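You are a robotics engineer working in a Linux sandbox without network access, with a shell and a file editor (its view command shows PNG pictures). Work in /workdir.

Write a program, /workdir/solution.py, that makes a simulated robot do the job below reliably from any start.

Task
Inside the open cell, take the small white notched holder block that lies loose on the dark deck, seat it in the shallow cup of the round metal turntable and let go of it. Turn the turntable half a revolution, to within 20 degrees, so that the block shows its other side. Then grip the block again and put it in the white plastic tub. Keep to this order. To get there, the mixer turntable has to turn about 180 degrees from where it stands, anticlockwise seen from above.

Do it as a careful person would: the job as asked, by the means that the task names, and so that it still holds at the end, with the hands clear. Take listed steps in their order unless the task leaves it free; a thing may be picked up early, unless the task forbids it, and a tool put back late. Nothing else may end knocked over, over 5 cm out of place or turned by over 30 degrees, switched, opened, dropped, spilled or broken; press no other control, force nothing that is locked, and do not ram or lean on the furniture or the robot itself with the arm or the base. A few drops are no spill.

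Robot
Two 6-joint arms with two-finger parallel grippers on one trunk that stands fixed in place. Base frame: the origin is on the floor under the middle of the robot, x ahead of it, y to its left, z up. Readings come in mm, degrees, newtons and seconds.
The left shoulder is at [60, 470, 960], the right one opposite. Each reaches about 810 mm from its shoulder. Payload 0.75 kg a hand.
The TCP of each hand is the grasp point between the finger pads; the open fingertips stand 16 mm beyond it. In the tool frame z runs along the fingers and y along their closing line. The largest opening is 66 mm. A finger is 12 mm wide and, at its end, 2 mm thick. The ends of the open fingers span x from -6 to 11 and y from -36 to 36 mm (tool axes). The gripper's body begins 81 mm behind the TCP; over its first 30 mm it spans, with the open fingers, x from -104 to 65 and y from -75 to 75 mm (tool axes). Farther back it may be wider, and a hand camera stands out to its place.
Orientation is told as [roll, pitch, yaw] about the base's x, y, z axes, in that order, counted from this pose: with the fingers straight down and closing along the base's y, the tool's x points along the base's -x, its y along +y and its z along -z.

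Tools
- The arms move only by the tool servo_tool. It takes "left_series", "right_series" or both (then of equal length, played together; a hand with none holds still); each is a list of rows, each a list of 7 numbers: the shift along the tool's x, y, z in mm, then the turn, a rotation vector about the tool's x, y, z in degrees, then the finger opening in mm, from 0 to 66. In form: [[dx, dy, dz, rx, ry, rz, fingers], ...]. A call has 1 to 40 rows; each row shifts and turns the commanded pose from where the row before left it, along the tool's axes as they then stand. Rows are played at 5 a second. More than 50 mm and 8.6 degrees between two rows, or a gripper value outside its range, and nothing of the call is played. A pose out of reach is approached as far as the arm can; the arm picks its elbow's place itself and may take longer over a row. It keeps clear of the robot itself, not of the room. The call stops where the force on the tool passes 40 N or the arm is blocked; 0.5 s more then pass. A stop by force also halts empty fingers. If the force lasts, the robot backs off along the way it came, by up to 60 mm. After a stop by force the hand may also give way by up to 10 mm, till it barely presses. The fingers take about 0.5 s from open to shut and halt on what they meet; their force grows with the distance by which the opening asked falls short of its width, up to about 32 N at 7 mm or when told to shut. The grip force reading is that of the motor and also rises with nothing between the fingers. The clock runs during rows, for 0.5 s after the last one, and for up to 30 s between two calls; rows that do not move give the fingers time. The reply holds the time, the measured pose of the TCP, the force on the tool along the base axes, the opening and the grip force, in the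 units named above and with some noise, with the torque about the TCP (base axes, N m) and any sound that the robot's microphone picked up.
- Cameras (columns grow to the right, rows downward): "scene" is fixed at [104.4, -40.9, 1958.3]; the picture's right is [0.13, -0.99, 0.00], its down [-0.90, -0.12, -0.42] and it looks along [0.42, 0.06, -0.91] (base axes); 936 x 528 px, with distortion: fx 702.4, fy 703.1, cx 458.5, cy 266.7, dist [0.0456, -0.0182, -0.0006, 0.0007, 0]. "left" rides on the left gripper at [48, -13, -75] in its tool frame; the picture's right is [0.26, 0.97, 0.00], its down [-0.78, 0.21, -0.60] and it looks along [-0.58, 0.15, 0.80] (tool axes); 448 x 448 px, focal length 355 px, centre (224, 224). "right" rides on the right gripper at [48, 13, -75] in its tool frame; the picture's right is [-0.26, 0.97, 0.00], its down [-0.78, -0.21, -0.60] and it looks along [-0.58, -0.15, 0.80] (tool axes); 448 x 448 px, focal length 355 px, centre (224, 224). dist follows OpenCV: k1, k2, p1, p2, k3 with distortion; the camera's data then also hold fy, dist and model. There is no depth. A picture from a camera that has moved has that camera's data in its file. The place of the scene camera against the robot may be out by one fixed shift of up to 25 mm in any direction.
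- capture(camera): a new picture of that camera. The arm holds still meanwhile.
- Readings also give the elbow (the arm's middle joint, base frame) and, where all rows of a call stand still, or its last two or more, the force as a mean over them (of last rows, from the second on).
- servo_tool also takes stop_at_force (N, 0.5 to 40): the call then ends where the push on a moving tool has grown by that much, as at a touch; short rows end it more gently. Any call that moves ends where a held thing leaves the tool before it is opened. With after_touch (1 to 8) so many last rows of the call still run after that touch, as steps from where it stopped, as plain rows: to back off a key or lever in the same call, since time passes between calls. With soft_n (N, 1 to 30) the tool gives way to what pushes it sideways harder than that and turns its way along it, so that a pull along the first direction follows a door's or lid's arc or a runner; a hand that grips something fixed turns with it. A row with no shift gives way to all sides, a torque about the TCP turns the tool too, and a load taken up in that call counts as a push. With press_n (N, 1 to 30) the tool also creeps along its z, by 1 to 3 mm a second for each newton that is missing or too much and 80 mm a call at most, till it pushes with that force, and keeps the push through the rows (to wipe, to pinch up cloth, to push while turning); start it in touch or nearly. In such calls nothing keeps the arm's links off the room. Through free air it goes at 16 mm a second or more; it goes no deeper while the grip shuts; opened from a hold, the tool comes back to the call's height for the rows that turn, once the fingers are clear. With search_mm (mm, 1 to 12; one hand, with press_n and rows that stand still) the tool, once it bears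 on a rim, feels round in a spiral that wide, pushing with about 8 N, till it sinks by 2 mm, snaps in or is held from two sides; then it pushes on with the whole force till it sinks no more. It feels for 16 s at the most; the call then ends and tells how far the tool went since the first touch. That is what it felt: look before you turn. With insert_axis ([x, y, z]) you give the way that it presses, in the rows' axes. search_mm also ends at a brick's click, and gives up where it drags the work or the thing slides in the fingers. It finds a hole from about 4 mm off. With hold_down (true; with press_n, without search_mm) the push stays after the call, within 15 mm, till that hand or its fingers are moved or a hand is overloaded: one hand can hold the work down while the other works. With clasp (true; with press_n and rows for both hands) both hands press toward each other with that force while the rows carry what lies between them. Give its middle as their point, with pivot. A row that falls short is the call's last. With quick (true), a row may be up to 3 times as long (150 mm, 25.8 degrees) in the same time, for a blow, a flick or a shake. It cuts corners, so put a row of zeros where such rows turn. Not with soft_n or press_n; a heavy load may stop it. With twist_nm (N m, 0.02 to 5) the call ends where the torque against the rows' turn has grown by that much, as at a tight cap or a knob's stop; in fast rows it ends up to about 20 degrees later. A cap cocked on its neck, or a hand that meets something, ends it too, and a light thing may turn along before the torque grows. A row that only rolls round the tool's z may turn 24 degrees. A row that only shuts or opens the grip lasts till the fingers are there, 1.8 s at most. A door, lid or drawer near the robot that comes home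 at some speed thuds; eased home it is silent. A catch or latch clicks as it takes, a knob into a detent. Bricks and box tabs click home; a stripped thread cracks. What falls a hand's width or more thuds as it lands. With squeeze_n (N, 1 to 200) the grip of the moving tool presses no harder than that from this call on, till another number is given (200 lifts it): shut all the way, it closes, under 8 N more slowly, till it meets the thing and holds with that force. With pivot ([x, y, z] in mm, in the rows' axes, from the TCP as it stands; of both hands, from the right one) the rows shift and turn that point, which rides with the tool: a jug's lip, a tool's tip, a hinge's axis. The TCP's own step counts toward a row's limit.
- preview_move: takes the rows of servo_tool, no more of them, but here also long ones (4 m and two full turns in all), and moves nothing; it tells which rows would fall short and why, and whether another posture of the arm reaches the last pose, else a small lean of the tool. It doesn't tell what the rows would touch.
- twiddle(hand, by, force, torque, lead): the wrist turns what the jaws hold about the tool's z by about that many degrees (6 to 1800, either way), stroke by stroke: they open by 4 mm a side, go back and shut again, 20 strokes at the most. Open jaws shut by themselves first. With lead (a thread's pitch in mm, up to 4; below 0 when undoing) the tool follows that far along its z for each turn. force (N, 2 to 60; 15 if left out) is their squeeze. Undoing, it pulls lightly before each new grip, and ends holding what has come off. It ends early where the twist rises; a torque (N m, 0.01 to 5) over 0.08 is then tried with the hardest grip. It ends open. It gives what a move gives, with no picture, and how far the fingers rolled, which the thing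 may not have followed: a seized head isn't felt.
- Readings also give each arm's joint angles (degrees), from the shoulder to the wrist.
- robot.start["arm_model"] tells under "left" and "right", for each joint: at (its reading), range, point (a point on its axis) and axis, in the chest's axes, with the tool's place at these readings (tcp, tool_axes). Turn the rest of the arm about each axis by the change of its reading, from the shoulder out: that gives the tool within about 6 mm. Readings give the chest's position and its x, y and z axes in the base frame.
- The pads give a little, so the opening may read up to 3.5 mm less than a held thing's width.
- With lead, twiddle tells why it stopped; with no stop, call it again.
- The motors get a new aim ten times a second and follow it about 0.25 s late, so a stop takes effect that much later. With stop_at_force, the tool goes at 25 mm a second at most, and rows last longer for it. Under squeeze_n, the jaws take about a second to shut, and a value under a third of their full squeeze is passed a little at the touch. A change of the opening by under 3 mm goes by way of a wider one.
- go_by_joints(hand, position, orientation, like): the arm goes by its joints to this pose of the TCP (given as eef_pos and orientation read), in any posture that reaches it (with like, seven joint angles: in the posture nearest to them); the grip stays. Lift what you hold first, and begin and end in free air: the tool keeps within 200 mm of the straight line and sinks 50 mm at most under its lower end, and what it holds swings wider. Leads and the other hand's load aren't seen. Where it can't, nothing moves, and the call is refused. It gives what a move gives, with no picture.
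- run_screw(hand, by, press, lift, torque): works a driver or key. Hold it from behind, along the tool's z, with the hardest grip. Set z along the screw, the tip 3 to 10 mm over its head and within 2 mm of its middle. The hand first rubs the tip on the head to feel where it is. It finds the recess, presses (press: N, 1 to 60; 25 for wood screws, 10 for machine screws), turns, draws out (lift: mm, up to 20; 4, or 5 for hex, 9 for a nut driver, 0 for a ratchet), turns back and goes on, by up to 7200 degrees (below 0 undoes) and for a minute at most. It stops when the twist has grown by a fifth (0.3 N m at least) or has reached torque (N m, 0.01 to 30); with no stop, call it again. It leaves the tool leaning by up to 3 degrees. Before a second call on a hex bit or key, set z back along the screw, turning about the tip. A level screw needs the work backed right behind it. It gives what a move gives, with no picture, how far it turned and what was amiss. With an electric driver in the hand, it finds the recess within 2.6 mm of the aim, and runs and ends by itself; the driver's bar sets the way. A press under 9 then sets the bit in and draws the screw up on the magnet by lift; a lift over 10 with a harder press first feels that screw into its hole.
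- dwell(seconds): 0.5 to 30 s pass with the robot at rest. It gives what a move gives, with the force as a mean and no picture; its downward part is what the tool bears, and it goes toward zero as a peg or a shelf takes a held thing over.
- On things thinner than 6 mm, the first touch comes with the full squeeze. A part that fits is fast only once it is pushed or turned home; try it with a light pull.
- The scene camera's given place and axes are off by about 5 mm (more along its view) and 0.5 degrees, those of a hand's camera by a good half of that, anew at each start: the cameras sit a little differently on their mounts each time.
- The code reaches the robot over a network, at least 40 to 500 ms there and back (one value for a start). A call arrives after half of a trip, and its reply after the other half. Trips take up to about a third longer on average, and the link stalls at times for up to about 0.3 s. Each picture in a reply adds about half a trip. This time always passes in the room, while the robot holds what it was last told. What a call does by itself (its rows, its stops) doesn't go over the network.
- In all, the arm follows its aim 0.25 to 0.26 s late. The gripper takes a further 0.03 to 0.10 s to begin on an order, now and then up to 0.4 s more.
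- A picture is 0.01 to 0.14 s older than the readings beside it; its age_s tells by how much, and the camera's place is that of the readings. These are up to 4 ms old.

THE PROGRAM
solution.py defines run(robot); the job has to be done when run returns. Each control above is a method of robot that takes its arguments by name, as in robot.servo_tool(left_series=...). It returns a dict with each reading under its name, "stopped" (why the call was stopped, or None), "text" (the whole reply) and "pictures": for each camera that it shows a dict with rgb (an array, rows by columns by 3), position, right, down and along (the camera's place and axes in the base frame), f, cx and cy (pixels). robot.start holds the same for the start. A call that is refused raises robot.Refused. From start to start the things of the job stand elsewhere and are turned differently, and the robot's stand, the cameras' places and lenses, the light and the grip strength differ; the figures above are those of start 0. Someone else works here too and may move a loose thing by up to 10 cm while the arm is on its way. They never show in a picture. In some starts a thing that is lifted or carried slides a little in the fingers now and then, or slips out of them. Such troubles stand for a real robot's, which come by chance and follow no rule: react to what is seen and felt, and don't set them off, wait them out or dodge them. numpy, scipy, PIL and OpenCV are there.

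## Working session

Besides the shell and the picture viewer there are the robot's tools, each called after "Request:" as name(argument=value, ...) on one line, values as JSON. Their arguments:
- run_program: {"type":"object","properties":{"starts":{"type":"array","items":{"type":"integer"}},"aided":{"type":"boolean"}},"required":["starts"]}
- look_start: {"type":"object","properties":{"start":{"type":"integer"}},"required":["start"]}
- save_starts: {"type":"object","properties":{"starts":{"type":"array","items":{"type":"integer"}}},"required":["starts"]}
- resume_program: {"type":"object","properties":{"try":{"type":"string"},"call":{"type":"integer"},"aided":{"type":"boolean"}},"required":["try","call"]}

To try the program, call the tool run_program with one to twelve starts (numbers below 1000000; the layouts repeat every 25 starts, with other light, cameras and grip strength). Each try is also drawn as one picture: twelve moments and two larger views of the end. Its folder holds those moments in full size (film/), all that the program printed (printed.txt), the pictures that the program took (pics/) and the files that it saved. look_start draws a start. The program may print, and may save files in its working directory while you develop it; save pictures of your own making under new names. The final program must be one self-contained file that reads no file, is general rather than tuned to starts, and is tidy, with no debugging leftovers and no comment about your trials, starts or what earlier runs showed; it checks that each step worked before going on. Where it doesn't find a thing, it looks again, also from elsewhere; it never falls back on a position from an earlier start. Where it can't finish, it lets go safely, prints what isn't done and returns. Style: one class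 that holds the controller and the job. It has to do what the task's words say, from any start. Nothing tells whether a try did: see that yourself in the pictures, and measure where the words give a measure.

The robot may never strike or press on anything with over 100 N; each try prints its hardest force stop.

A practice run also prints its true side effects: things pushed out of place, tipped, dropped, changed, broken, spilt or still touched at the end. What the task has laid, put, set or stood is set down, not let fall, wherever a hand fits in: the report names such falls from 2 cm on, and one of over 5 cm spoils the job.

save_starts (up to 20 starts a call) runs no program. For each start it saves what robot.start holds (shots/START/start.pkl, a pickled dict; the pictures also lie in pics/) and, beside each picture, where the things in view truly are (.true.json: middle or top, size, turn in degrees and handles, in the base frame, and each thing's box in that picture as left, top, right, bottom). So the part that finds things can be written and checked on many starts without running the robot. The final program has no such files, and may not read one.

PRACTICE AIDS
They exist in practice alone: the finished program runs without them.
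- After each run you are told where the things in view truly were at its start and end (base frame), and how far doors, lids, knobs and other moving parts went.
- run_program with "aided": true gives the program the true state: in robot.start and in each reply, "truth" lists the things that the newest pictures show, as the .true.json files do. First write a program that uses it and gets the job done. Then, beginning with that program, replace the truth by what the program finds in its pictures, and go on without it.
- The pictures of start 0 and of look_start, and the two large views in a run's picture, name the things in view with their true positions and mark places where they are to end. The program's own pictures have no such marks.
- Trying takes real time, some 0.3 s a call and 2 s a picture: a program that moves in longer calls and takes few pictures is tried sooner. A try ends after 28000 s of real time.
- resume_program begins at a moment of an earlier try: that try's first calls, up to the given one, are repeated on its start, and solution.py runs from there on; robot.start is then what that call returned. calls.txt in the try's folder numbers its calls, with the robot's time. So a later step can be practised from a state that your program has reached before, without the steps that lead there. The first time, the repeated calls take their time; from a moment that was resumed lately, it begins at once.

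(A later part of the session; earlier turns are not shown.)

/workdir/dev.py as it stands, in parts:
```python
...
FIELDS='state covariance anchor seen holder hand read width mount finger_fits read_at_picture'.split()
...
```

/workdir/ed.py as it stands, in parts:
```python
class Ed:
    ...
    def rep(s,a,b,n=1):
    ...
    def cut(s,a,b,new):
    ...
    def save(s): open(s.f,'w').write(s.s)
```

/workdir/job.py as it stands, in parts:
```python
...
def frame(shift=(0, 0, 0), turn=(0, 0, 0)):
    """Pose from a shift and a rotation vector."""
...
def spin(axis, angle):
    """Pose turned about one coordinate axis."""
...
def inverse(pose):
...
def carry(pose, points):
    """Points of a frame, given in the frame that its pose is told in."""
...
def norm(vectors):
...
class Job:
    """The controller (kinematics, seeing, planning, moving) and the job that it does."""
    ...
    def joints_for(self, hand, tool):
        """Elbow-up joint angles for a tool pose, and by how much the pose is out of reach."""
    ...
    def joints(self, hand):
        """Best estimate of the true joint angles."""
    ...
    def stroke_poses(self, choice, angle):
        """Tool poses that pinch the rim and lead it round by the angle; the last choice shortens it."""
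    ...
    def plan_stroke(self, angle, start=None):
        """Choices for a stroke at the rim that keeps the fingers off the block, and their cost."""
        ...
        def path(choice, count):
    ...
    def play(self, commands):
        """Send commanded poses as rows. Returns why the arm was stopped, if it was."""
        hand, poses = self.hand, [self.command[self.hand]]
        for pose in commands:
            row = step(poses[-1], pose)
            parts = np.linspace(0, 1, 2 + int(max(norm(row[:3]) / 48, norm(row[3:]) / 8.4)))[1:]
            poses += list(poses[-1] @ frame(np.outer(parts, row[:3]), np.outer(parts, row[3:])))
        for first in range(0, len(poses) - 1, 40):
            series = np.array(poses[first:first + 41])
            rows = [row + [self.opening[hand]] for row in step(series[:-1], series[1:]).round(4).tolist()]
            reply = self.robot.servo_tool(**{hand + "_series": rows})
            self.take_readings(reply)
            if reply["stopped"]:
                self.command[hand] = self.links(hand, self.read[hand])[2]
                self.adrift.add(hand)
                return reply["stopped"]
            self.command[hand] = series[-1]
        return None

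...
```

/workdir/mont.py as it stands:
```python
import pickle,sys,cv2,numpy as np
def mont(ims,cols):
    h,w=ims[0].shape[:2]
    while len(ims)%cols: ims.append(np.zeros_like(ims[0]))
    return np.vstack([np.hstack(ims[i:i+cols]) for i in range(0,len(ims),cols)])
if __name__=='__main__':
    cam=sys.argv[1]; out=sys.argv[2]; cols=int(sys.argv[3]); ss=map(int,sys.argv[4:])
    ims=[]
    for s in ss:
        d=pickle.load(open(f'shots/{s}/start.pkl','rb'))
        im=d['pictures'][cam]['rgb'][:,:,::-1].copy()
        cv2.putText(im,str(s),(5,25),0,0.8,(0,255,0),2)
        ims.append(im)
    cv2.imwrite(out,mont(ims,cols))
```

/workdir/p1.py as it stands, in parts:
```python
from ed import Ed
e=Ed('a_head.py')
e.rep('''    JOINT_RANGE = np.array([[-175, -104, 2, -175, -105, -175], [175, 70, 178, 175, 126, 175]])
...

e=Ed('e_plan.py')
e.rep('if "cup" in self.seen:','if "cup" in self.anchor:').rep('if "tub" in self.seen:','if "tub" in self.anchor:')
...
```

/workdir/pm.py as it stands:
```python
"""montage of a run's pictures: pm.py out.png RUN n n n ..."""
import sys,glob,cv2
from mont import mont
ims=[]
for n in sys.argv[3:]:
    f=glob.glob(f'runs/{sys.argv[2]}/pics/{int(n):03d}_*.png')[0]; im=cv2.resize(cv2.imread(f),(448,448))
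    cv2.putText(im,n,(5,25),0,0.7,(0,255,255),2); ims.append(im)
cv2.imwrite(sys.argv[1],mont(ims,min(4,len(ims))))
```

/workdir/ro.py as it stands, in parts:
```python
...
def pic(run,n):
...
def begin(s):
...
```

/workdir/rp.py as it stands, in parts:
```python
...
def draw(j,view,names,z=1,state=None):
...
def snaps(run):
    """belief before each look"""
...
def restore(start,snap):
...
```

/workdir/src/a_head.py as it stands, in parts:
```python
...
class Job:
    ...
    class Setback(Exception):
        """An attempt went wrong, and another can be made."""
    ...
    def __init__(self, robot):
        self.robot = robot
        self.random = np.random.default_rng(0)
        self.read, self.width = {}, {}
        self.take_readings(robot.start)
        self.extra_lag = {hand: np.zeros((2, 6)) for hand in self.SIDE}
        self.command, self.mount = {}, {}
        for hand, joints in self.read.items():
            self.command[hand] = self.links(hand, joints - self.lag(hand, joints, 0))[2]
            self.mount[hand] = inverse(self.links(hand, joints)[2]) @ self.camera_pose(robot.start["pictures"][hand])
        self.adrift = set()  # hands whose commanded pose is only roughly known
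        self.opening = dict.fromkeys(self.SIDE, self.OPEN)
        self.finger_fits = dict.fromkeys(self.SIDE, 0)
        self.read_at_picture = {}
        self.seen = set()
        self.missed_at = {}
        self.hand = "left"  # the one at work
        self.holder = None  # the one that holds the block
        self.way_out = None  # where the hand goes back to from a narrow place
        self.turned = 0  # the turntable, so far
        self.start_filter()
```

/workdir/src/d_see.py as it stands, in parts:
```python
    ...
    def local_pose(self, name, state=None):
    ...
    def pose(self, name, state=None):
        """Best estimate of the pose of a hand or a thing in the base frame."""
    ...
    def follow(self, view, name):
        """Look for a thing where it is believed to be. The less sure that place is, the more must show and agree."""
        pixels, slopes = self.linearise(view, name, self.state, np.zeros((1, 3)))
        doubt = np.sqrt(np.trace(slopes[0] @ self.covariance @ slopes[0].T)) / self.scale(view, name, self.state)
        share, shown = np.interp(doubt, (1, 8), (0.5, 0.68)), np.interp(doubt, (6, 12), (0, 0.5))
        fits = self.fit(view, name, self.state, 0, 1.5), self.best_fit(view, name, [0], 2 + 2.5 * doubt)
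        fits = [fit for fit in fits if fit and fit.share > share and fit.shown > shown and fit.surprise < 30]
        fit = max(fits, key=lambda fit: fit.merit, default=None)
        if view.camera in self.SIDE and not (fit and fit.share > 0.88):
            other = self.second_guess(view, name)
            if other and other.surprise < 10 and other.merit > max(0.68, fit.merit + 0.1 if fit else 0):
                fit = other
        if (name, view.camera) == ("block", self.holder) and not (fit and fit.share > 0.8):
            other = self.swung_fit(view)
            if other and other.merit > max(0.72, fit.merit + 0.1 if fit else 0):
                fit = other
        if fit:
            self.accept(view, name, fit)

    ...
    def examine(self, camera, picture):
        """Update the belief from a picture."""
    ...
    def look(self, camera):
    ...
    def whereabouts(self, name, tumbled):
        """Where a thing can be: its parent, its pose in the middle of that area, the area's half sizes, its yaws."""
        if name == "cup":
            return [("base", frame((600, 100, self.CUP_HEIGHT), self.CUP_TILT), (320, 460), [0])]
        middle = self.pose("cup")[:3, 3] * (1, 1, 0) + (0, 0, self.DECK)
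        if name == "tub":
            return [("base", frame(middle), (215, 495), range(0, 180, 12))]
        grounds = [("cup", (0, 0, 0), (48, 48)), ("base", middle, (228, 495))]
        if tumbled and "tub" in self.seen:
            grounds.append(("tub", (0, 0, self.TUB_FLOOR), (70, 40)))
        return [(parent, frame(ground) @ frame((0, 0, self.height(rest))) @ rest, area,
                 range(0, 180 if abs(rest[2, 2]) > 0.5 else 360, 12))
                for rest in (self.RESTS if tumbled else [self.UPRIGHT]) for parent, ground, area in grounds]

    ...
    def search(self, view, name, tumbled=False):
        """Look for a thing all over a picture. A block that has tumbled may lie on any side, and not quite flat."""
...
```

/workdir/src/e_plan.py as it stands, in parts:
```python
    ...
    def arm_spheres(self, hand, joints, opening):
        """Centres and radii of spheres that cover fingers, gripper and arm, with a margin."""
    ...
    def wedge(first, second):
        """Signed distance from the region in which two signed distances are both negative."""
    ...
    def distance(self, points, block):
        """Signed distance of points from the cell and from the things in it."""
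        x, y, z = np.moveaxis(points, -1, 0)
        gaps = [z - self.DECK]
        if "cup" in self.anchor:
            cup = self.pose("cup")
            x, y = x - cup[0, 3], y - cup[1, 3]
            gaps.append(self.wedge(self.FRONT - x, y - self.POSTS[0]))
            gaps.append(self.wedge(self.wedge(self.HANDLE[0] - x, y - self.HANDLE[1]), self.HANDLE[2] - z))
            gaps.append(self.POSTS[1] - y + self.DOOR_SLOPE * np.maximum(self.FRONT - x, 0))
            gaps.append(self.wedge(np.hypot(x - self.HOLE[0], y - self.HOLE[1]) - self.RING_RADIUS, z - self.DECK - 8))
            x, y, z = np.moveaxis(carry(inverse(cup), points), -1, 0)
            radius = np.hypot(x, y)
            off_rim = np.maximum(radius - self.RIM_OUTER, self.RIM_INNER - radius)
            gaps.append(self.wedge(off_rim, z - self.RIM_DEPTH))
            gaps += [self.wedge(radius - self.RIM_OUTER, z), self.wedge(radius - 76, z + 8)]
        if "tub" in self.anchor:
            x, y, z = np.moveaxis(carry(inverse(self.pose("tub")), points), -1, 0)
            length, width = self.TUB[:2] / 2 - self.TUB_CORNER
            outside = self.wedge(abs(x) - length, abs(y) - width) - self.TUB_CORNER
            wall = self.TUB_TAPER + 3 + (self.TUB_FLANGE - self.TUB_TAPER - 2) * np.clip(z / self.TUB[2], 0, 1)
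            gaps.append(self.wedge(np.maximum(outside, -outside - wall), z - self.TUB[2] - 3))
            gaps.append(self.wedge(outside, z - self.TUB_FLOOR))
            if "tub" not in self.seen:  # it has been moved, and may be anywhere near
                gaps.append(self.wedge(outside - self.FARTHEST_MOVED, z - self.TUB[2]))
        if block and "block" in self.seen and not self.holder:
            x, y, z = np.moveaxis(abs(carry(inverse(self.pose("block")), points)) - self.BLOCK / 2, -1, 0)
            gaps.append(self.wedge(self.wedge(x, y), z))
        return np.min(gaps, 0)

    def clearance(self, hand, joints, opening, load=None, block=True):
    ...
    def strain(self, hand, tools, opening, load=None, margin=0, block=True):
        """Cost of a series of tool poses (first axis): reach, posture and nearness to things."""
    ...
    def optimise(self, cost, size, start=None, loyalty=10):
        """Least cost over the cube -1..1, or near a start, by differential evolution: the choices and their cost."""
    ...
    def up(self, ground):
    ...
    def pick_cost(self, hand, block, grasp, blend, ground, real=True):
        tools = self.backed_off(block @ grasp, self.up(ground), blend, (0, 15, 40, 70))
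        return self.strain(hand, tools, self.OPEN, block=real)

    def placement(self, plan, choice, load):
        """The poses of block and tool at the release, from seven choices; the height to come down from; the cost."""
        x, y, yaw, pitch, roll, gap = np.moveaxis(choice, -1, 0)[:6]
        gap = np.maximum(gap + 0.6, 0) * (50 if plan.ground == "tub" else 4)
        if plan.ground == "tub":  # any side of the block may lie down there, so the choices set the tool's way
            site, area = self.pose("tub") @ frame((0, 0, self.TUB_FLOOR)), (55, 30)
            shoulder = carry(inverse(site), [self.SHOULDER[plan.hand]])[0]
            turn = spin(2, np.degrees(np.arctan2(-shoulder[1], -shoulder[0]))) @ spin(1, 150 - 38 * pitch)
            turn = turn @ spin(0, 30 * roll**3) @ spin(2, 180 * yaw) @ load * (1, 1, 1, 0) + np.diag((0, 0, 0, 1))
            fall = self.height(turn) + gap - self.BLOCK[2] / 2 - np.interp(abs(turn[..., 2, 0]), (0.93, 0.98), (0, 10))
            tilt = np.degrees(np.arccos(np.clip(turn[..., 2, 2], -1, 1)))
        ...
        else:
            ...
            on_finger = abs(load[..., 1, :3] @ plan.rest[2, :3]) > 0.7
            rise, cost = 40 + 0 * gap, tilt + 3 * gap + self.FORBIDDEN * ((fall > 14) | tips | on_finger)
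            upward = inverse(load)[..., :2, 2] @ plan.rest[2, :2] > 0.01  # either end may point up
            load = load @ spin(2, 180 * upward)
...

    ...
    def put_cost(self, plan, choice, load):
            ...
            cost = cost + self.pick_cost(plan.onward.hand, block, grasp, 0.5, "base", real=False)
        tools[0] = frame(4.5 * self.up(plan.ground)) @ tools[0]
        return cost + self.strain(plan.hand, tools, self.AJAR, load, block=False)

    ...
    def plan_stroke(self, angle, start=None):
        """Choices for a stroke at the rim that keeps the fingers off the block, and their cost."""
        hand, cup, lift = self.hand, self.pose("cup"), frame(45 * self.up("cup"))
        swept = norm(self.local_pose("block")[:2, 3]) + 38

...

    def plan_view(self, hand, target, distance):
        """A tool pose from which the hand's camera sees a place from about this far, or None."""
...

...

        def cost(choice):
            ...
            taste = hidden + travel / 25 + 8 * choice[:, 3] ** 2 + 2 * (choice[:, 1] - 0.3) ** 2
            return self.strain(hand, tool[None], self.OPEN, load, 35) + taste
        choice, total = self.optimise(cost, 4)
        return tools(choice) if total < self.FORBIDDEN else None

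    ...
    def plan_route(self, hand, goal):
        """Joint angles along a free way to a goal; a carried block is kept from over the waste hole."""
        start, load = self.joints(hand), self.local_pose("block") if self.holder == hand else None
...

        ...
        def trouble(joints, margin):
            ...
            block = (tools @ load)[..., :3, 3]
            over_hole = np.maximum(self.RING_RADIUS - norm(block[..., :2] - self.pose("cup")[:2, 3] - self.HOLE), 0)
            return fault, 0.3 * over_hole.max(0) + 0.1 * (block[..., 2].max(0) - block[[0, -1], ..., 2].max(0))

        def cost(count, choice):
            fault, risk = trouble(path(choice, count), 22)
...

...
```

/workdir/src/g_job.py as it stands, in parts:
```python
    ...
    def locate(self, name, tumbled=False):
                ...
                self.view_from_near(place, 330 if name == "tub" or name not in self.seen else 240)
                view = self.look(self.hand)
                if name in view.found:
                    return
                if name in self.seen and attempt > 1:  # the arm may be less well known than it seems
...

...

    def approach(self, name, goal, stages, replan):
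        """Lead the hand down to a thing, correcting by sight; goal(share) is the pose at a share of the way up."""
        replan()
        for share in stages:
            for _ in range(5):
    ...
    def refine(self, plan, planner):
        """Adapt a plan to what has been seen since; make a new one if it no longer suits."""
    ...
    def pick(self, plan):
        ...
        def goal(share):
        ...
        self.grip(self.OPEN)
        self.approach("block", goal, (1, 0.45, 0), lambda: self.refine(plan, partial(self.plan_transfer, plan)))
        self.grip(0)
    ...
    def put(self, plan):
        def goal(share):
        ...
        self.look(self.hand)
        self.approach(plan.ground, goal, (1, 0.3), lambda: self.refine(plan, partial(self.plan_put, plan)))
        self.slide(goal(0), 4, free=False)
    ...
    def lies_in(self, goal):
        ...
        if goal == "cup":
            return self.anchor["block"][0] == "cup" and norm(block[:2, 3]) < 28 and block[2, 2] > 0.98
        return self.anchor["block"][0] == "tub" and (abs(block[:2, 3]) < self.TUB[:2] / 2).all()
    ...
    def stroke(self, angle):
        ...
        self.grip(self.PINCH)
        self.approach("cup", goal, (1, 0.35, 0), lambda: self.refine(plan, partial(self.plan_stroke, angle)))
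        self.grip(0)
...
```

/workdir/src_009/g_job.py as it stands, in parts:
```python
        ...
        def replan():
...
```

```bash
cd /workdir && cat > t34.py <<'E'
"""held block, swung belief: what do the false fits look like"""
from ro import *
rng=np.random.default_rng(1); ims=[]; N=np.zeros(3,int); G=[]
def err(a,b): return norm(carry(a,Job.BLOCK_POINTS)-carry(b,Job.BLOCK_POINTS)).max()
for run in sys.argv[2:]:
    run=os.path.basename(run)
    try: start,S=snaps(run)
    except Exception: continue
    prev=None; out=[]
    for i,c,p,snap in S:
        if not snap['holder'] or c=='scene': prev=None; continue
        if prev is None: prev=1; continue
        j=restore(start,snap); j.seen={'block'}; v=j.examine(c,p); T=j.local_pose('block')
        j=restore(start,snap); j.seen={'block'}; a=rng.uniform(15,55)*rng.choice([-1,1]); sl=rng.uniform(0,15); tip=np.array((3.7,0,14))
        P=frame((0,0,-sl))@frame(tip)@spin(1,a)@frame(-tip)@T; j.anchor['block']=(j.holder,P); j.state[j.slot['block']]=0
        R=[];A=[]; sw=j.swung_fit; ac=j.accept
        j.swung_fit=lambda v:(R.append(sw(v)),R[-1])[1]; j.accept=lambda v,n,f:(A.append(f),ac(v,n,f))
        v=j.examine(c,p); e=err(T,j.local_pose('block')); N[1 if not A else 0 if e<=5 else 2]+=1
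        if A and e<=5: G.append((A[-1].share,A[-1].shown,A[-1].count))
        if e>5 and A:
            f=A[-1]; out.append('%d:%+.0f e%.0f %s %.2f/%.2f/%d/%.0f'%(i,a,e,'SW' if R and f is R[0] else 'n' if R else 'N',f.share,f.shown,f.count,f.surprise))
            im=draw(j,v,['block']); cv2.putText(im,f'{run[9:]} {i} e{e:.0f}',(5,440),0,0.9,(0,255,255),2); ims.append(cv2.resize(im,(280,280),interpolation=cv2.INTER_AREA))
    if out: print(run[4:],' | '.join(out))
print('right missed false',N,'good percentiles',np.percentile(G,(2,10,50),axis=0).round(2).tolist())
if ims: cv2.imwrite(sys.argv[1],mont(ims[:20],5))
E
(python3 t34.py /tmp/a.png runs/012_* > /tmp/o1 &  python3 t34.py /tmp/b.png runs/016_* > /tmp/o2; wait); cat /tmp/o1 /tmp/o2
```

```text
start27 88:+45 e8 SW 0.83/0.65/55/3 | 91:+47 e8 SW 0.86/0.59/55/3 | 120:-54 e14 SW 0.90/0.60/36/8
start28 18:-36 e24 n 0.65/0.58/41/8 | 20:-46 e34 n 0.55/0.57/29/1 | 67:-52 e88 SW 0.92/0.60/48/9 | 69:-33 e88 SW 0.90/0.65/45/9 | 71:+41 e43 n 0.55/0.59/22/20
start30 74:-18 e18 n 0.56/0.52/29/9
start31 17:+50 e37 SW 0.84/0.52/42/1 | 22:-44 e65 SW 0.84/0.72/53/6 | 24:-26 e66 SW 0.86/0.72/54/13 | 72:-47 e64 SW 0.88/0.78/58/4 | 77:-32 e24 n 0.54/0.55/30/2
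start33 82:-46 e15 SW 0.86/0.62/37/5 | 86:-42 e14 SW 0.97/0.71/59/3
start34 18:+43 e43 n 0.54/0.56/31/3 | 69:-20 e65 SW 0.88/0.70/53/7
start36 70:-30 e88 SW 0.91/0.71/50/20 | 98:+45 e35 N 0.82/0.66/32/5
right missed false [53  2 20] good percentiles [[0.86, 0.47, 45.04], [0.89, 0.47, 48.0], [0.93, 0.65, 58.0]]
start42 109:-45 e62 SW 0.93/0.90/70/3 | 116:+21 e8 SW 0.84/0.77/69/4
start43 116:+35 e21 SW 0.80/0.72/35/1 | 118:+21 e22 SW 0.86/0.70/37/2
start44 20:-26 e30 SW 0.89/0.85/64/12 | 75:-16 e18 n 0.55/0.61/33/3
start45 74:+18 e17 n 0.58/0.48/32/7
start49 27:-40 e31 SW 0.83/0.78/52/11 | 75:+55 e29 SW 0.80/0.71/47/3 | 77:-25 e20 n 0.69/0.49/36/20 | 79:-46 e85 SW 0.78/0.86/58/12
start50 22:-42 e88 SW 0.80/0.78/41/9 | 24:-38 e88 SW 0.80/0.78/41/10 | 79:+30 e5 SW 0.89/0.66/58/2
start52 21:+31 e52 SW 0.87/0.64/40/2
start53 18:+45 e42 SW 0.83/0.67/50/1 | 20:-51 e89 SW 0.96/0.63/50/9 | 67:-27 e30 SW 0.79/0.68/49/6 | 69:+49 e51 n 0.57/0.67/20/6 | 71:+47 e46 n 0.57/0.72/31/29
start54 70:-37 e6 SW 0.84/0.64/53/3
start55 74:-21 e17 n 0.62/0.55/39/21
start63 72:+23 e20 SW 0.90/0.49/38/0 | 78:+53 e44 N 0.81/0.61/43/10 | 107:+20 e23 N 0.94/0.75/47/4 | 112:+26 e24 N 0.92/0.75/46/3
right missed false [68  5 26] good percentiles [[0.85, 0.42, 39.68], [0.88, 0.43, 45.0], [0.93, 0.64, 59.0]]
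```

View /tmp/a.png

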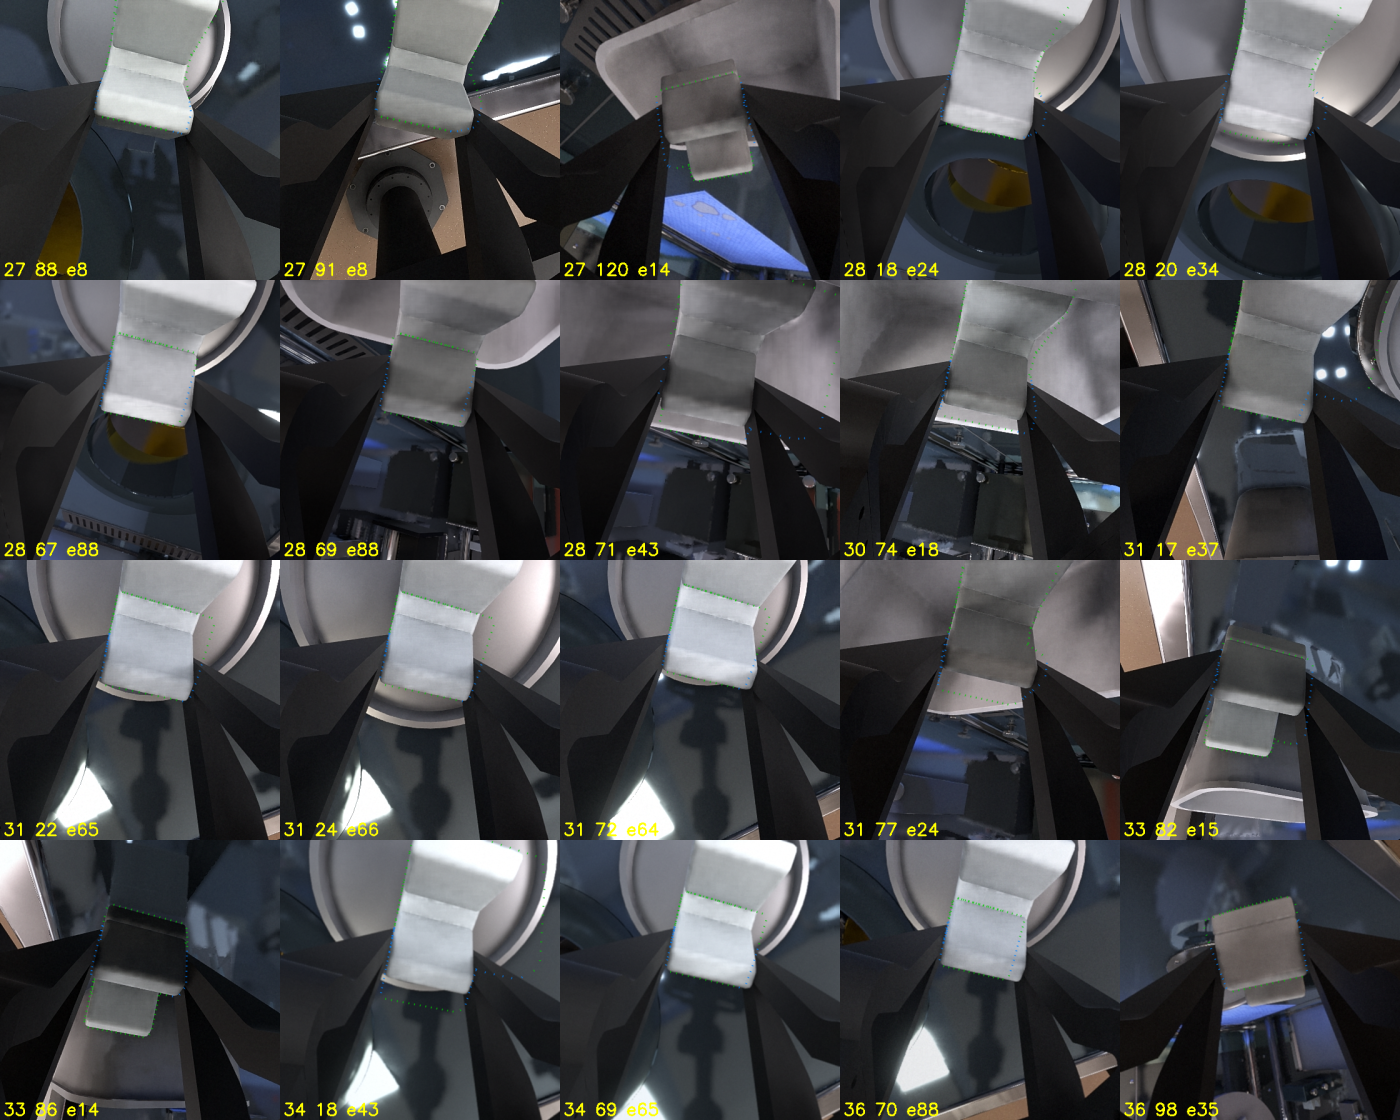

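```bash
cd /workdir && cp src_016/d_see.py src/d_see.py && cut -d' ' -f1,2,4 runs/018_start123/calls.txt | sed 's/servo_tool/s/;s/capture/C/' | tr '\n' ';' | cut -c1-3500; echo; grep -h -A3 "PUT\|STROKE" runs/01[1-6]_*/log.txt | grep -c . ; python3 - <<'E'
import glob,re,numpy as np
O=[];C=[]
for f in sorted(glob.glob('/workdir/runs/01[0-6]_*/log.txt')):
    last=None; L=open(f).read().split('\n')
    for k,l in enumerate(L):
        m=re.search(r'block@cup \[\s*(\S+)\s+(\S+)',l)
        if m: last=np.hypot(float(m[1]),float(m[2]))
        if ' STROKE' in l:
            c=re.search(r'cost (\S+)',L[k+1]); O.append(last); C.append(float(c[1]))
            if C[-1]>25: print(f[14:25],'%.0f'%last,L[k+1][:90])
print(np.percentile(O,(50,90,100)),np.percentile(C,(50,90,100)))
E
grep -c STOP runs/01[0-6]_*/log.txt | grep -v ':0'
```

```text
1 21.9 s;2 22.0 C;3 25.7 s;4 25.8 C;5 30.8 s;6 30.9 C;7 42.1 s;8 44.1 s;9 44.2 C;10 48.4 s;11 48.4 C;12 51.5 s;13 51.6 C;14 53.1 s;15 53.2 C;16 57.7 s;17 57.8 C;18 63.5 s;19 63.6 C;20 66.3 s;21 66.4 C;22 70.2 s;23 70.2 C;24 72.8 s;25 72.9 C;26 75.9 s;27 77.7 s;28 80.5 s;29 82.3 s;30 85.3 s;31 85.5 C;32 88.2 s;33 94.0 s;34 94.1 C;35 97.1 s;36 97.2 C;37 99.5 s;38 99.6 C;39 101.7 s;40 101.8 C;41 103.3 s;42 104.7 s;43 105.8 s;44 107.0 s;45 108.5 s;46 109.8 s;47 111.0 s;48 112.2 s;49 113.6 s;50 115.1 s;51 116.6 s;52 118.2 s;53 119.8 s;54 121.7 s;55 123.5 s;56 125.3 s;57 127.0 s;58 130.3 s;59 131.9 s;60 137.8 s;61 137.9 C;62 140.6 s;63 148.1 s;64 148.2 C;65 151.2 s;66 151.2 C;67 153.8 s;68 153.9 C;69 155.4 s;70 164.0 s;71 165.8 s;72 167.6 s;73 170.8 s;74 173.4 s;75 178.2 s;76 178.3 C;77 181.1 s;78 189.7 s;79 189.8 C;80 193.1 s;81 193.2 C;82 195.6 s;83 195.7 C;84 197.9 s;85 198.0 C;86 200.2 s;87 200.2 C;88 202.4 s;89 202.5 C;90 204.0 s;91 212.6 s;92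 213.6 s;93 215.4 s;94 218.5 s;95 220.5 s;96 226.5 s;97 226.5 C;98 229.9 s;99 237.9 s;100 237.9 C;101 241.2 s;102 241.2 C;103 243.8 s;104 243.9 C;105 245.4 s;106 253.8 s;107 256.2 s;108 259.4 s;109 261.4 s;110 267.3 s;111 267.4 C;112 269.8 s;113 269.9 C;114 300.2 s;115 303.4 s;116 303.5 C;117 307.4 s;118 307.5 C;119 309.7 s;120 309.8 C;121 313.0 s;122 313.0 C;123 315.3 s;124 315.3 C;125 317.5 s;126 317.6 C;127 319.2 s;128 319.3 C;129 323.6 s;130 323.7 C;131 328.6 s;132 328.6 C;133 331.7 s;134 331.8 C;135 334.8 s;136 337.0 s;137 340.0 s;138 341.6 s;139 344.8 s;140 344.9 C;141 360.6 s;142 364.6 s;143 368.8 s;144 375.8 s;145 375.8 C;146 380.2 s;147 380.3 C;148 390.0 s;149 392.0 s;150 392.1 C;151 396.2 s;152 396.3 C;153 399.4 s;154 399.5 C;155 401.6 s;156 401.6 C;157 403.2 s;158 403.3 C;159 407.4 s;160 408.8 s;161 410.2 s;162 413.1 s;163 413.1 C;164 423.6 C;165 456.2 s;166 456.3 C;167 483.4 s;168 483.5 C;169 513.8 s;170 513.8 C;171 532.2 s;172 532.2 C;173 545.1 C;174 576.1 s;175 576.1 C;176 600.7 s;177 600.8 C;178 618.7 s;179 618.7 C;180 640.1 s;181 640.2 C;182 663.0 s;183 663.0 C;184 688.2 s;185 688.2 C;186 693.2 s;187 693.2 C;188 714.1 C;189 746.9 s;190 747.0 C;191 775.3 s;192 775.3 C;193 801.0 s;194 801.0 C;195 815.1 s;196 815.2 C;197 844.6 s;198 844.6 C;199 854.3 C;200 886.8 s;201 886.8 C;202 917.4 s;203 917.4 C;204 934.8 s;205 934.9 C;206 955.6 s;207 955.7 C;208 975.6 C;209 1005.5 s;210 1005.5 C;211 1031.5 s;212 1031.6 C;213 1051.9 s;214 1051.9 C;215 1074.8 s;216 1074.8 C;217 1099.3 s;218 1099.3 C;219 1122.7 s;220 1123.8 s;221 1123.9 C;222 1128.1 s;223 1128.3 C;224 1131.4 s;225 1131.5 C;226 1133.2 s;227 1133.3 C;228 1137.6 s;229 1137.7 C;230 1147.8 s;231 1147.8 C;232 1154.4 s;233 1154.5 C;234 1156.2 C;235 1162.9 s;236 1163.0 C;237 1163.4 C;238 1170.2 s;239 1170.3 C;240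 1174.8 s;241 1174.8 C;242 1178.6 s;243 1180.0 s;244 1184.5 s;245 1185.9 s;246 1186.0 C;247 1191.9 s;248 1192.0 C;249 1214.4 s;

964
[1.67630546 4.58731177 9.36215787] [3.3  4.33 7.4 ]
runs/010_start13/log.txt:2
runs/010_start15/log.txt:1
runs/011_start29/log.txt:2
runs/012_start32/log.txt:2
runs/012_start33/log.txt:1
```

```bash
cd /workdir && ls runs/018_start123/pics | grep png | sed 's/.png//;s/_left/l/;s/_right/r/;s/_scene/S/' | tr '\n' ' '; cat runs/018_start123/printed.txt | tail -3
```

```text
000l 000r 000S 003l 005l 008l 012l 015l 017l 019l 022l 025l 027l 030l 032l 040l 045l 047l 050l 052l 078l 083l 085l 087l 097l 101l 103l 105l 107l 110l 112l 122l 125l 128l 130l 138l 141l 145l 147l 149l 151l 153l 156l 158l 160l 162l 164l 171l 177r 180r 183r 185r 187r 190r 192r 197r 198S 201r 204r 207r 209r 210S 213r 215r 218r 220r 223r 225r 227r 228S 230r 233r 235r 237r 240r 241S 243r 246r 248r 250r 251S 253r 256r 258r 260r 263r 266r 268r 270r 272r 274r 276r 278r 279S 281r 282r 284r 286r 291r 293r Trying again: the block is not where it was.
Trying again: the tub is not where it was.
Done: put the block in the tub.
```

View /workdir/runs/018_start123/film.png

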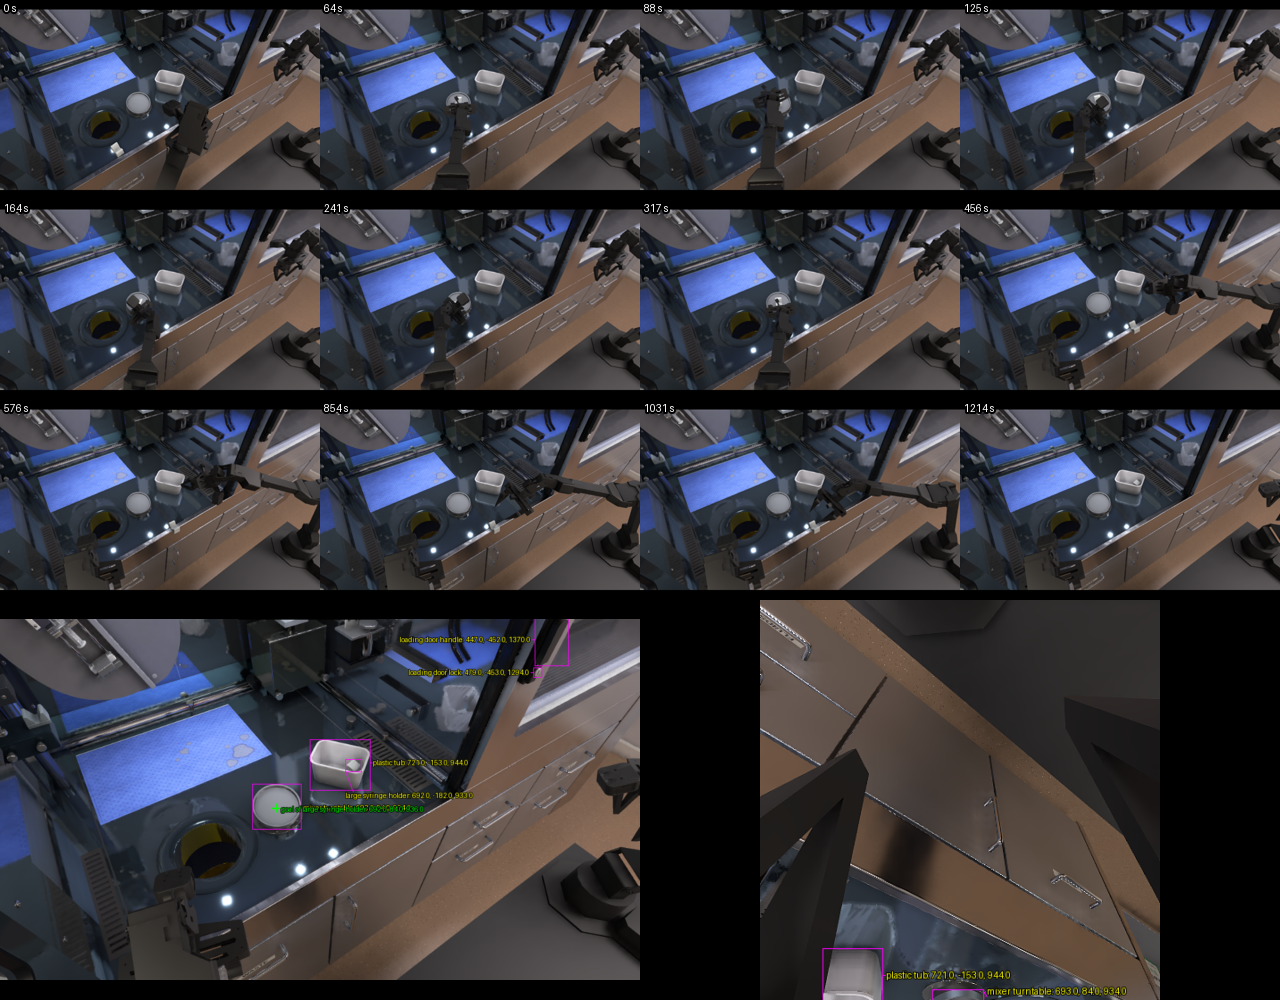

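```bash
cd /workdir && python3 pm.py /tmp/a.png 018_start123 183 192 197 201 204 207 213 233 256 258 260 266 && python3 -c "
import cv2; im=cv2.imread('/tmp/a.png'); cv2.imwrite('/tmp/a.png',cv2.resize(im,None,fx=.75,fy=.75,interpolation=cv2.INTER_AREA))" && for n in 183 192 197 266; do cut -c1-45 runs/018_start123/pics/${n}_right.json; echo; done
```

```text
{"position": [421.5, -0.5, 1085.6], "right": 

{"position": [466.6, -1.7, 1011.3], "right": 

{"position": [445.7, -81.8, 1151.8], "right":

{"position": [380.5, 1.6, 1091.3], "right": [
```

View /tmp/a.png

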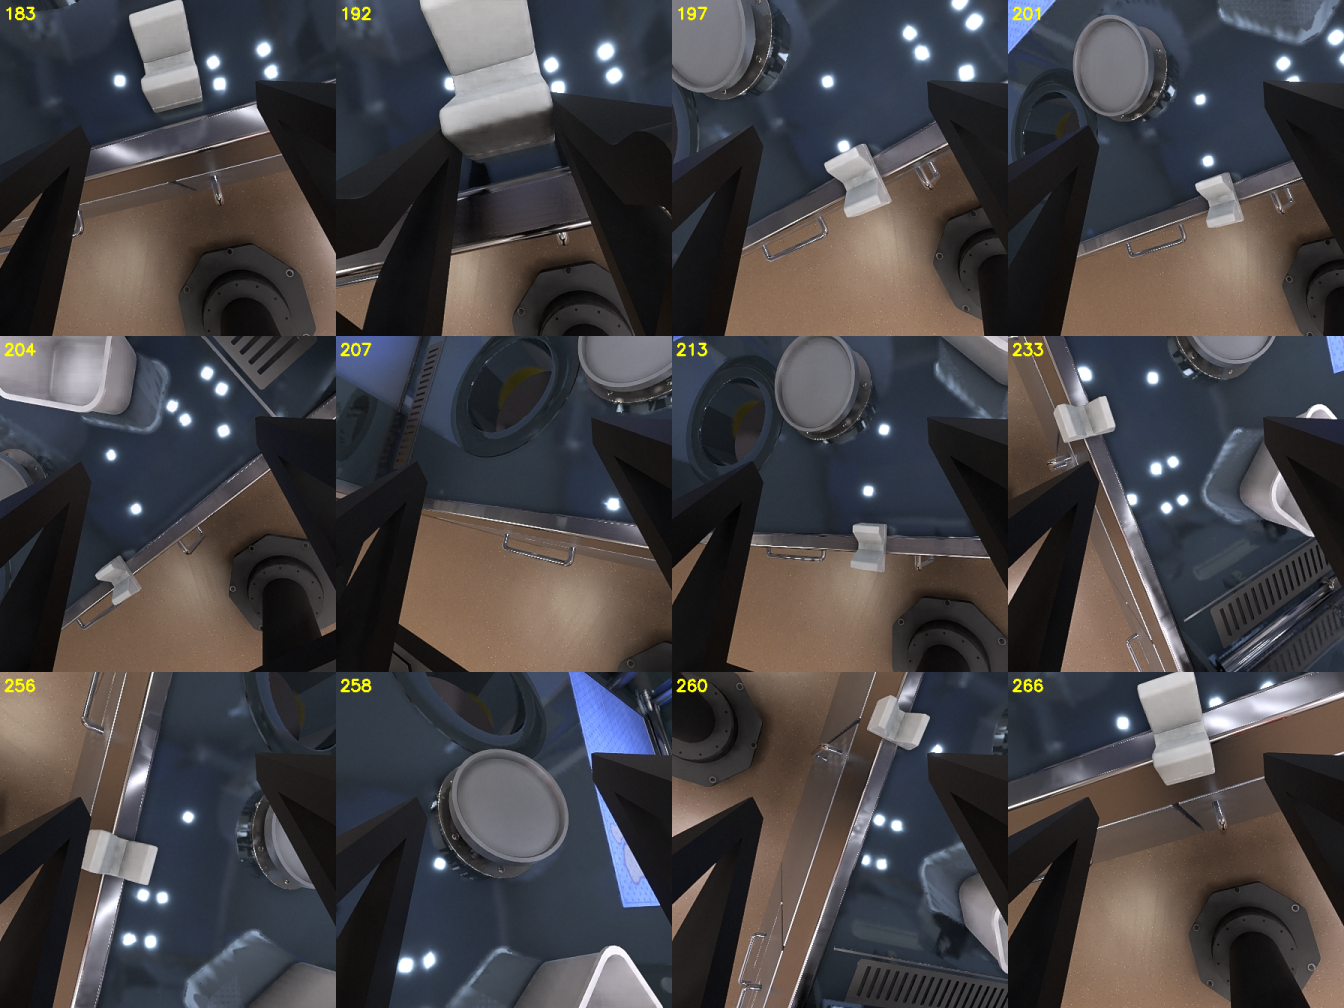

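```bash
cd /workdir && cat > t35.py <<'E'
from ro import *
np.set_printoptions(precision=0,suppress=True,linewidth=200)
run='018_start123'; start,j=begin(123)
for n in (3,5,8,12,40,52,87,112,130):
    c,p=pic(run,n)
    if n==40: j.seen.discard('block')
    v=j.examine(c,p)
    if n==40: j.search(v,'block'); print('cup',j.pose('cup')[:3,3],j.local_pose('block')[:3,3]); keep=copy.deepcopy({k:getattr(j,k) for k in FIELDS})
    if n>40: print(n,j.joints('left'),(inverse(j.pose('cup'))@j.pose('left'))[:3,3])
pickle.dump((start,keep),open('/tmp/s123.pkl','wb')); j=restore(start,keep)
for k in range(6):
    ch,cost=j.plan_stroke(90); t,a=j.stroke_poses(ch,90); q=j.joints_for('left',t)[0]
    print('%.1f'%cost,ch*100,'%.0f'%a,'elbow',q[::3,2],'wrist',q[::3,4],'roll',q[::6,3])
E
python3 t35.py; grep -h -B2 STOP runs/01[0-6]_*/log.txt | grep STOP | cut -c1-120; grep -il "cup top \[692" runs/*/printed.txt | head; ls -d runs/*start23 runs/*start48 runs/*start73 2>/dev/null
```

```text
cup [693.  83. 931.] [ 8. -4. 16.]
52 [ 23.  53.  42.  45.  59. -92.] [-65.  17.  19.]
87 [ 24.  51.  47.  18.  28. -25.] [28. 63. 21.]
112 [ 24.  51.  46.  43.  55. -86.] [-68.  10.  18.]
130 [ 25.  50.  46.  41.  54. -84.] [-66.   8.  21.]
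23.3 [-48. -54. -74.  78. -60.] 61 elbow [43. 56. 61. 58. 47.] wrist [35. 25. 29. 41. 57.] roll [ 17. -38. -51.]
21.5 [ 14.  93.  78.  70. -66.] 57 elbow [47. 58. 61. 57. 46.] wrist [54. 38. 26. 22. 31.] roll [ 42.  26. -30.]
19.9 [ 15. 100.  82.  67. -51.] 67 elbow [43. 58. 63. 59. 44.] wrist [59. 39. 23. 19. 32.] roll [ 45.  33. -39.]
20.8 [ 15. 100.  81.  67. -62.] 60 elbow [48. 59. 62. 58. 46.] wrist [54. 36. 23. 20. 30.] roll [ 44.  29. -35.]
21.6 [ 13.  82.  77.  69. -71.] 54 elbow [46. 57. 60. 58. 49.] wrist [55. 39. 28. 23. 29.] roll [ 41.  28. -25.]
22.7 [ 13.  36.  71.  71. -75.] 52 elbow [46. 55. 57. 54. 46.] wrist [54. 41. 31. 28. 34.] roll [ 36.  21. -20.]
  360 #129   STOP stopped in row 15 (right hand): the held thing left the tool; the commanded pose is now the measured o
  485 #167   STOP stopped in row 5 (right hand): the held thing left the tool; the commanded pose is now the measured on
  239 #72   STOP stopped in row 13 (left hand): the held thing left the tool; the commanded pose is now the measured one
   70 #16   STOP stopped in row 13 (left hand): the held thing left the tool; the commanded pose is now the measured one
  132 #31   STOP stopped in row 14 (left hand): the held thing left the tool; the commanded pose is now the measured one
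   60 #18   STOP stopped in row 12 (left hand): the held thing left the tool; the commanded pose is now the measured one
  357 #117   STOP stopped in row 13 (right hand): the held thing left the tool; the commanded pose is now the measured o
   52 #15   STOP stopped in row 13 (left hand): the held thing left the tool; the commanded pose is now the measured one
runs/006_start23
runs/006_start48
runs/008_start23
```

```bash
cd /workdir && cut -d' ' -f1,2,4 runs/018_start121/calls.txt | sed 's/servo_tool/s/;s/capture/C/' | tr '\n' ';' | cut -c1-500; echo; ls runs/018_start121/pics | grep png | sed 's/.png//;s/_left/l/;s/_right/r/;s/_scene/S/' | tr '\n' ' '; for f in $(grep -l STOP runs/01[0-6]_*/log.txt); do echo $f; grep -B2 STOP $f | grep -v STOP | cut -c1-70; done
```

```text
1 19.1 s;2 19.2 C;3 23.4 s;4 23.5 C;5 27.3 s;6 27.4 C;7 42.4 s;8 43.1 s;9 43.2 C;10 47.0 s;11 47.1 C;12 50.1 s;13 50.2 C;14 51.7 s;15 51.8 C;16 55.7 s;17 55.8 C;18 65.2 s;19 66.0 s;20 67.4 s;21 68.8 s;22 72.6 s;23 72.7 C;24 75.6 s;25 75.7 C;26 79.7 s;27 79.8 C;28 83.4 s;29 83.5 C;30 86.8 s;31 86.9 C;32 90.7 s;33 90.8 C;34 94.7 s;35 94.8 C;36 98.1 s;37 98.2 C;38 101.9 s;39 102.0 C;40 105.5 s;41 105.6 C;42 109.1 s;43 109.2 C;44 112.9 s;45 113.0 C;46 118.4 s;

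000l 000r 000S 003l 005l 008l 012l 014l 017l 019l 022l 030l 032l 035l 037l 040l 042l 045l 047l 050l 052l 055l 057l runs/010_start13/log.txt
  356 #128   look right | block 0.85/0.7/1 | block@right [21.   0.4 28
  356 #128   plan_put ('right', 'tub', array([0., 0., 1.]), '') cost 5
--
  482 #166   look right | block 0.71/0.8/1 tub 0.61/0.4/0 | block@righ
  482 #166   plan_put ('right', 'tub', array([0., 0., 1.]), '') cost 6
runs/010_start15/log.txt
  234 #71   look left | block 0.86/0.6/8 cup 0.80/0.7/3 | block@left [
  234 #71   plan_put ('left', 'tub', array([0., 0., 1.]), '') cost 16.
runs/011_start29/log.txt
   66 #14   grip 0 34.0 23.6
   66 #15   look left | block 0.94/0.5/0 | block@left [23.   0.1 13.1]
--
  128 #29   grip 0 34.0 23.2
  128 #30   look left | block 0.94/0.5/0 | block@left [22.5 -0.  13.3]
runs/012_start32/log.txt
   57 #16   grip 0 34.0 32.7
   57 #17   look left | block 0.89/0.5/0 | block@left [23.3 -0.1 11.7]
--
  354 #115   grip 0 34.0 33.4
  354 #116   look right | block 0.95/0.8/0 | block@right [-15.6   0.  
runs/012_start33/log.txt
   48 #13   grip 0 33.8 32.0
   48 #14   look left | block 0.98/0.5/0 | block@left [22.1 -0.2 11.3]
```

```bash
cd /workdir && python3 - <<'E'
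from ed import Ed
e=Ed('d_see.py')
e.rep("""        share, shown = np.interp(doubt, (1, 8), (0.5, 0.68)), np.interp(doubt, (6, 12), (0, 0.5))
""","""        share, shown = np.interp(doubt, (1, 8), (0.5, 0.68)), np.interp(doubt, (6, 12), (0, 0.5))
        if name == "block" and self.holder:  # half of its outline stays in place however it slides
            share = 0.72
""")
e.rep('("base", middle, (228, 495))','("base", middle, (-self.FRONT, 495))')
e.save()

e=Ed('e_plan.py')
e.rep("""            x, y, z = np.moveaxis(abs(carry(inverse(self.pose("block")), points)) - self.BLOCK / 2, -1, 0)
            gaps.append(self.wedge(self.wedge(x, y), z))
        return np.min(gaps, 0)
""","""            gaps.append(self.block_distance(points))
        return np.min(gaps, 0)

    def block_distance(self, points):
        x, y, z = np.moveaxis(abs(carry(inverse(self.pose("block")), points)) - self.BLOCK / 2, -1, 0)
        return self.wedge(self.wedge(x, y), z)

    def hazard(self, places):
        \"\"\"Cost of having the block at these places, where a slip could send it off the deck or down the waste hole.\"\"\"
        places = places[..., :2] - self.pose("cup")[:2, 3]
        near_edge = np.maximum(self.FRONT + 110 - places[..., 0], 0)
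        return 0.12 * (near_edge + np.maximum(self.RING_RADIUS - norm(places - self.HOLE), 0))
""")
e.rep("""        return self.strain(hand, tools, self.OPEN, block=real)
""","""        lifted = block[..., :3, 3] + tools[-1, ..., :3, 3] - tools[0, ..., :3, 3]
        return self.strain(hand, tools, self.OPEN, block=real) + self.hazard(lifted) - self.hazard(block[..., :3, 3])
""")
e.rep("""            rise, cost = 40 + 0 * gap, tilt + 3 * gap + self.FORBIDDEN * ((fall > 14) | tips | on_finger)
""","""            rise = np.full_like(gap, 60 if plan.ground == "cup" else 40)
            cost = tilt + 3 * gap + self.FORBIDDEN * ((fall > 14) | tips | on_finger)
""")
e.rep("""        tools[0] = frame(4.5 * self.up(plan.ground)) @ tools[0]
""","""        cost = cost + self.hazard(block[..., :3, 3] + tools[..., :3, 3] - tools[0, ..., :3, 3]).max(0)
        tools[0] = frame(4.5 * self.up(plan.ground)) @ tools[0]
""")
e.cut("""        hand, cup, lift = self.hand, self.pose("cup"), frame(45""","""    def plan_view""","""        hand, lift = self.hand, frame(45 * self.up("cup"))

        def cost(choice):
            tools, done = self.stroke_poses(choice, angle)
            series = np.concatenate([[lift @ tools[0]], tools[::3], [lift @ tools[-1]]])
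            ends = self.joints_for(hand, tools[[0, -1]])[0]
            centres, radii = self.arm_spheres(hand, ends[0], self.PINCH)
            crowded = np.maximum(4 - (self.block_distance(centres) - radii).min(-1), 0)
            stretched = np.maximum(50 - ends[..., 2].min(0), 0)
            total = self.strain(hand, series, self.PINCH, block=False) + 3 * crowded + 2 * stretched
            return total + 2 * choice[:, 2] ** 2 + 12 * abs(choice[:, 3]) ** 3 + 25 * (1 - done / angle)
        return self.optimise(cost, 5, start)

""")
e.rep("""            return self.strain(hand, tool[None], self.OPEN, load, 35) + taste
""","""            risk = 0 if load is None else self.hazard((tool @ load)[:, :3, 3])
            return self.strain(hand, tool[None], self.OPEN, load, 35) + taste + risk
""")
e.rep("""a carried block is kept from over the waste hole.""","""a carried block is kept where a slip does least harm.""")
e.cut("""            over_hole = np.maximum""","""        def cost(count, choice):""","""            x, y, z = np.moveaxis(carry(inverse(self.pose("cup")), block), -1, 0)
            near_cup = np.maximum(55 - self.wedge(np.hypot(x, y) - self.RIM_OUTER, z - self.RIM_DEPTH), 0)
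            risks = 2.5 * self.hazard(block), 0.6 * near_cup, 0.1 * block[..., 2]
            return fault, sum(risk.max(0) - risk[[0, -1]].max(0) for risk in risks)

""")
e.save()

e=Ed('g_job.py')
e.rep('''    def approach(self, name, goal, stages, replan):
        """Lead the hand down to a thing, correcting by sight; goal(share) is the pose at a share of the way up."""
        replan()
''','''    def check_load(self, view, plan):
        """A block that hangs askew in the fingers would drag the turntable round, so it is to be grasped anew."""
        if self.holder and plan.ground == "cup" and "block" not in view.found and self.new_grasps < 3:
            self.new_grasps += 1
            plan.cost = self.FORBIDDEN
            raise self.Setback("the block has shifted in the fingers")

    def approach(self, name, goal, stages, plan, planner):
        """Lead the hand down to a thing, correcting by sight; goal(share) is the pose at a share of the way up."""
        self.refine(plan, planner)
''')
e.rep("""                view = self.look(self.hand)
                if (share == 1""","""                view = self.look(self.hand)
                self.check_load(view, plan)
                if (share == 1""")
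e.rep("""                    replan()
""","""                    self.refine(plan, planner)
""")
e.rep("lambda: self.refine(plan, partial(self.plan_transfer, plan)))","plan, partial(self.plan_transfer, plan))")
e.rep("lambda: self.refine(plan, partial(self.plan_put, plan)))","plan, partial(self.plan_put, plan))")
e.rep("lambda: self.refine(plan, partial(self.plan_stroke, angle)))","plan, partial(self.plan_stroke, angle))")
e.rep("""        self.look(self.hand)
        self.approach(plan.ground""","""        self.check_load(self.look(self.hand), plan)
        self.approach(plan.ground""")
e.rep("norm(block[:2, 3]) < 28","norm(block[:2, 3]) < 16")
e.save()
Ed('a_head.py').rep("""        self.way_out = None ""","""        self.new_grasps = 0  # taken because the block had shifted in the fingers
        self.way_out = None """).save()
E
python3 mk.py && awk 'length>120' src/*.py; python3 t35.py | tail -6; head -12 t2[0-8].py | grep -A1 '==>' | grep -v '^--' | cut -c1-140
```

```text
21.8 [-55. -43. -82. -11. -89.] 43 elbow [50. 56. 58. 56. 51.] wrist [24. 22. 28. 38. 49.] roll [  1. -46. -56.]
22.1 [ 18.   6.  80.  36. -92.] 41 elbow [50. 56. 58. 56. 51.] wrist [47. 36. 27. 23. 24.] roll [ 42.  29. -14.]
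21.5 [ 17.  52.  81.  49. -85.] 46 elbow [50. 57. 59. 57. 51.] wrist [48. 36. 26. 21. 24.] roll [ 43.  30. -21.]
22.0 [ 18.  92.  79.  41. -91.] 41 elbow [50. 56. 57. 56. 50.] wrist [47. 36. 28. 24. 26.] roll [ 41.  27. -15.]
22.6 [ 18.   6.  81.  31. -94.] 40 elbow [51. 56. 58. 57. 52.] wrist [46. 35. 27. 22. 23.] roll [ 43.  30. -13.]
21.4 [-55. -82. -83.  -5. -86.] 45 elbow [51. 57. 59. 56. 50.] wrist [23. 22. 28. 39. 50.] roll [  1. -48. -57.]
==> t20.py <==
"""looks during and after tub puts: how many tub points in sight, found?"""
==> t21.py <==
from rp import *
==> t22.py <==
from rp import *
==> t23.py <==
"""scene pictures with the block not on the deck: best false merit of a tumbled search"""
==> t24.py <==
from rp import *
==> t25.py <==
from rp import *
==> t26.py <==
"""true block fits in start scene pictures"""
==> t27.py <==
"""view plan into the tub after the put"""
==> t28.py <==
from rp import *
```

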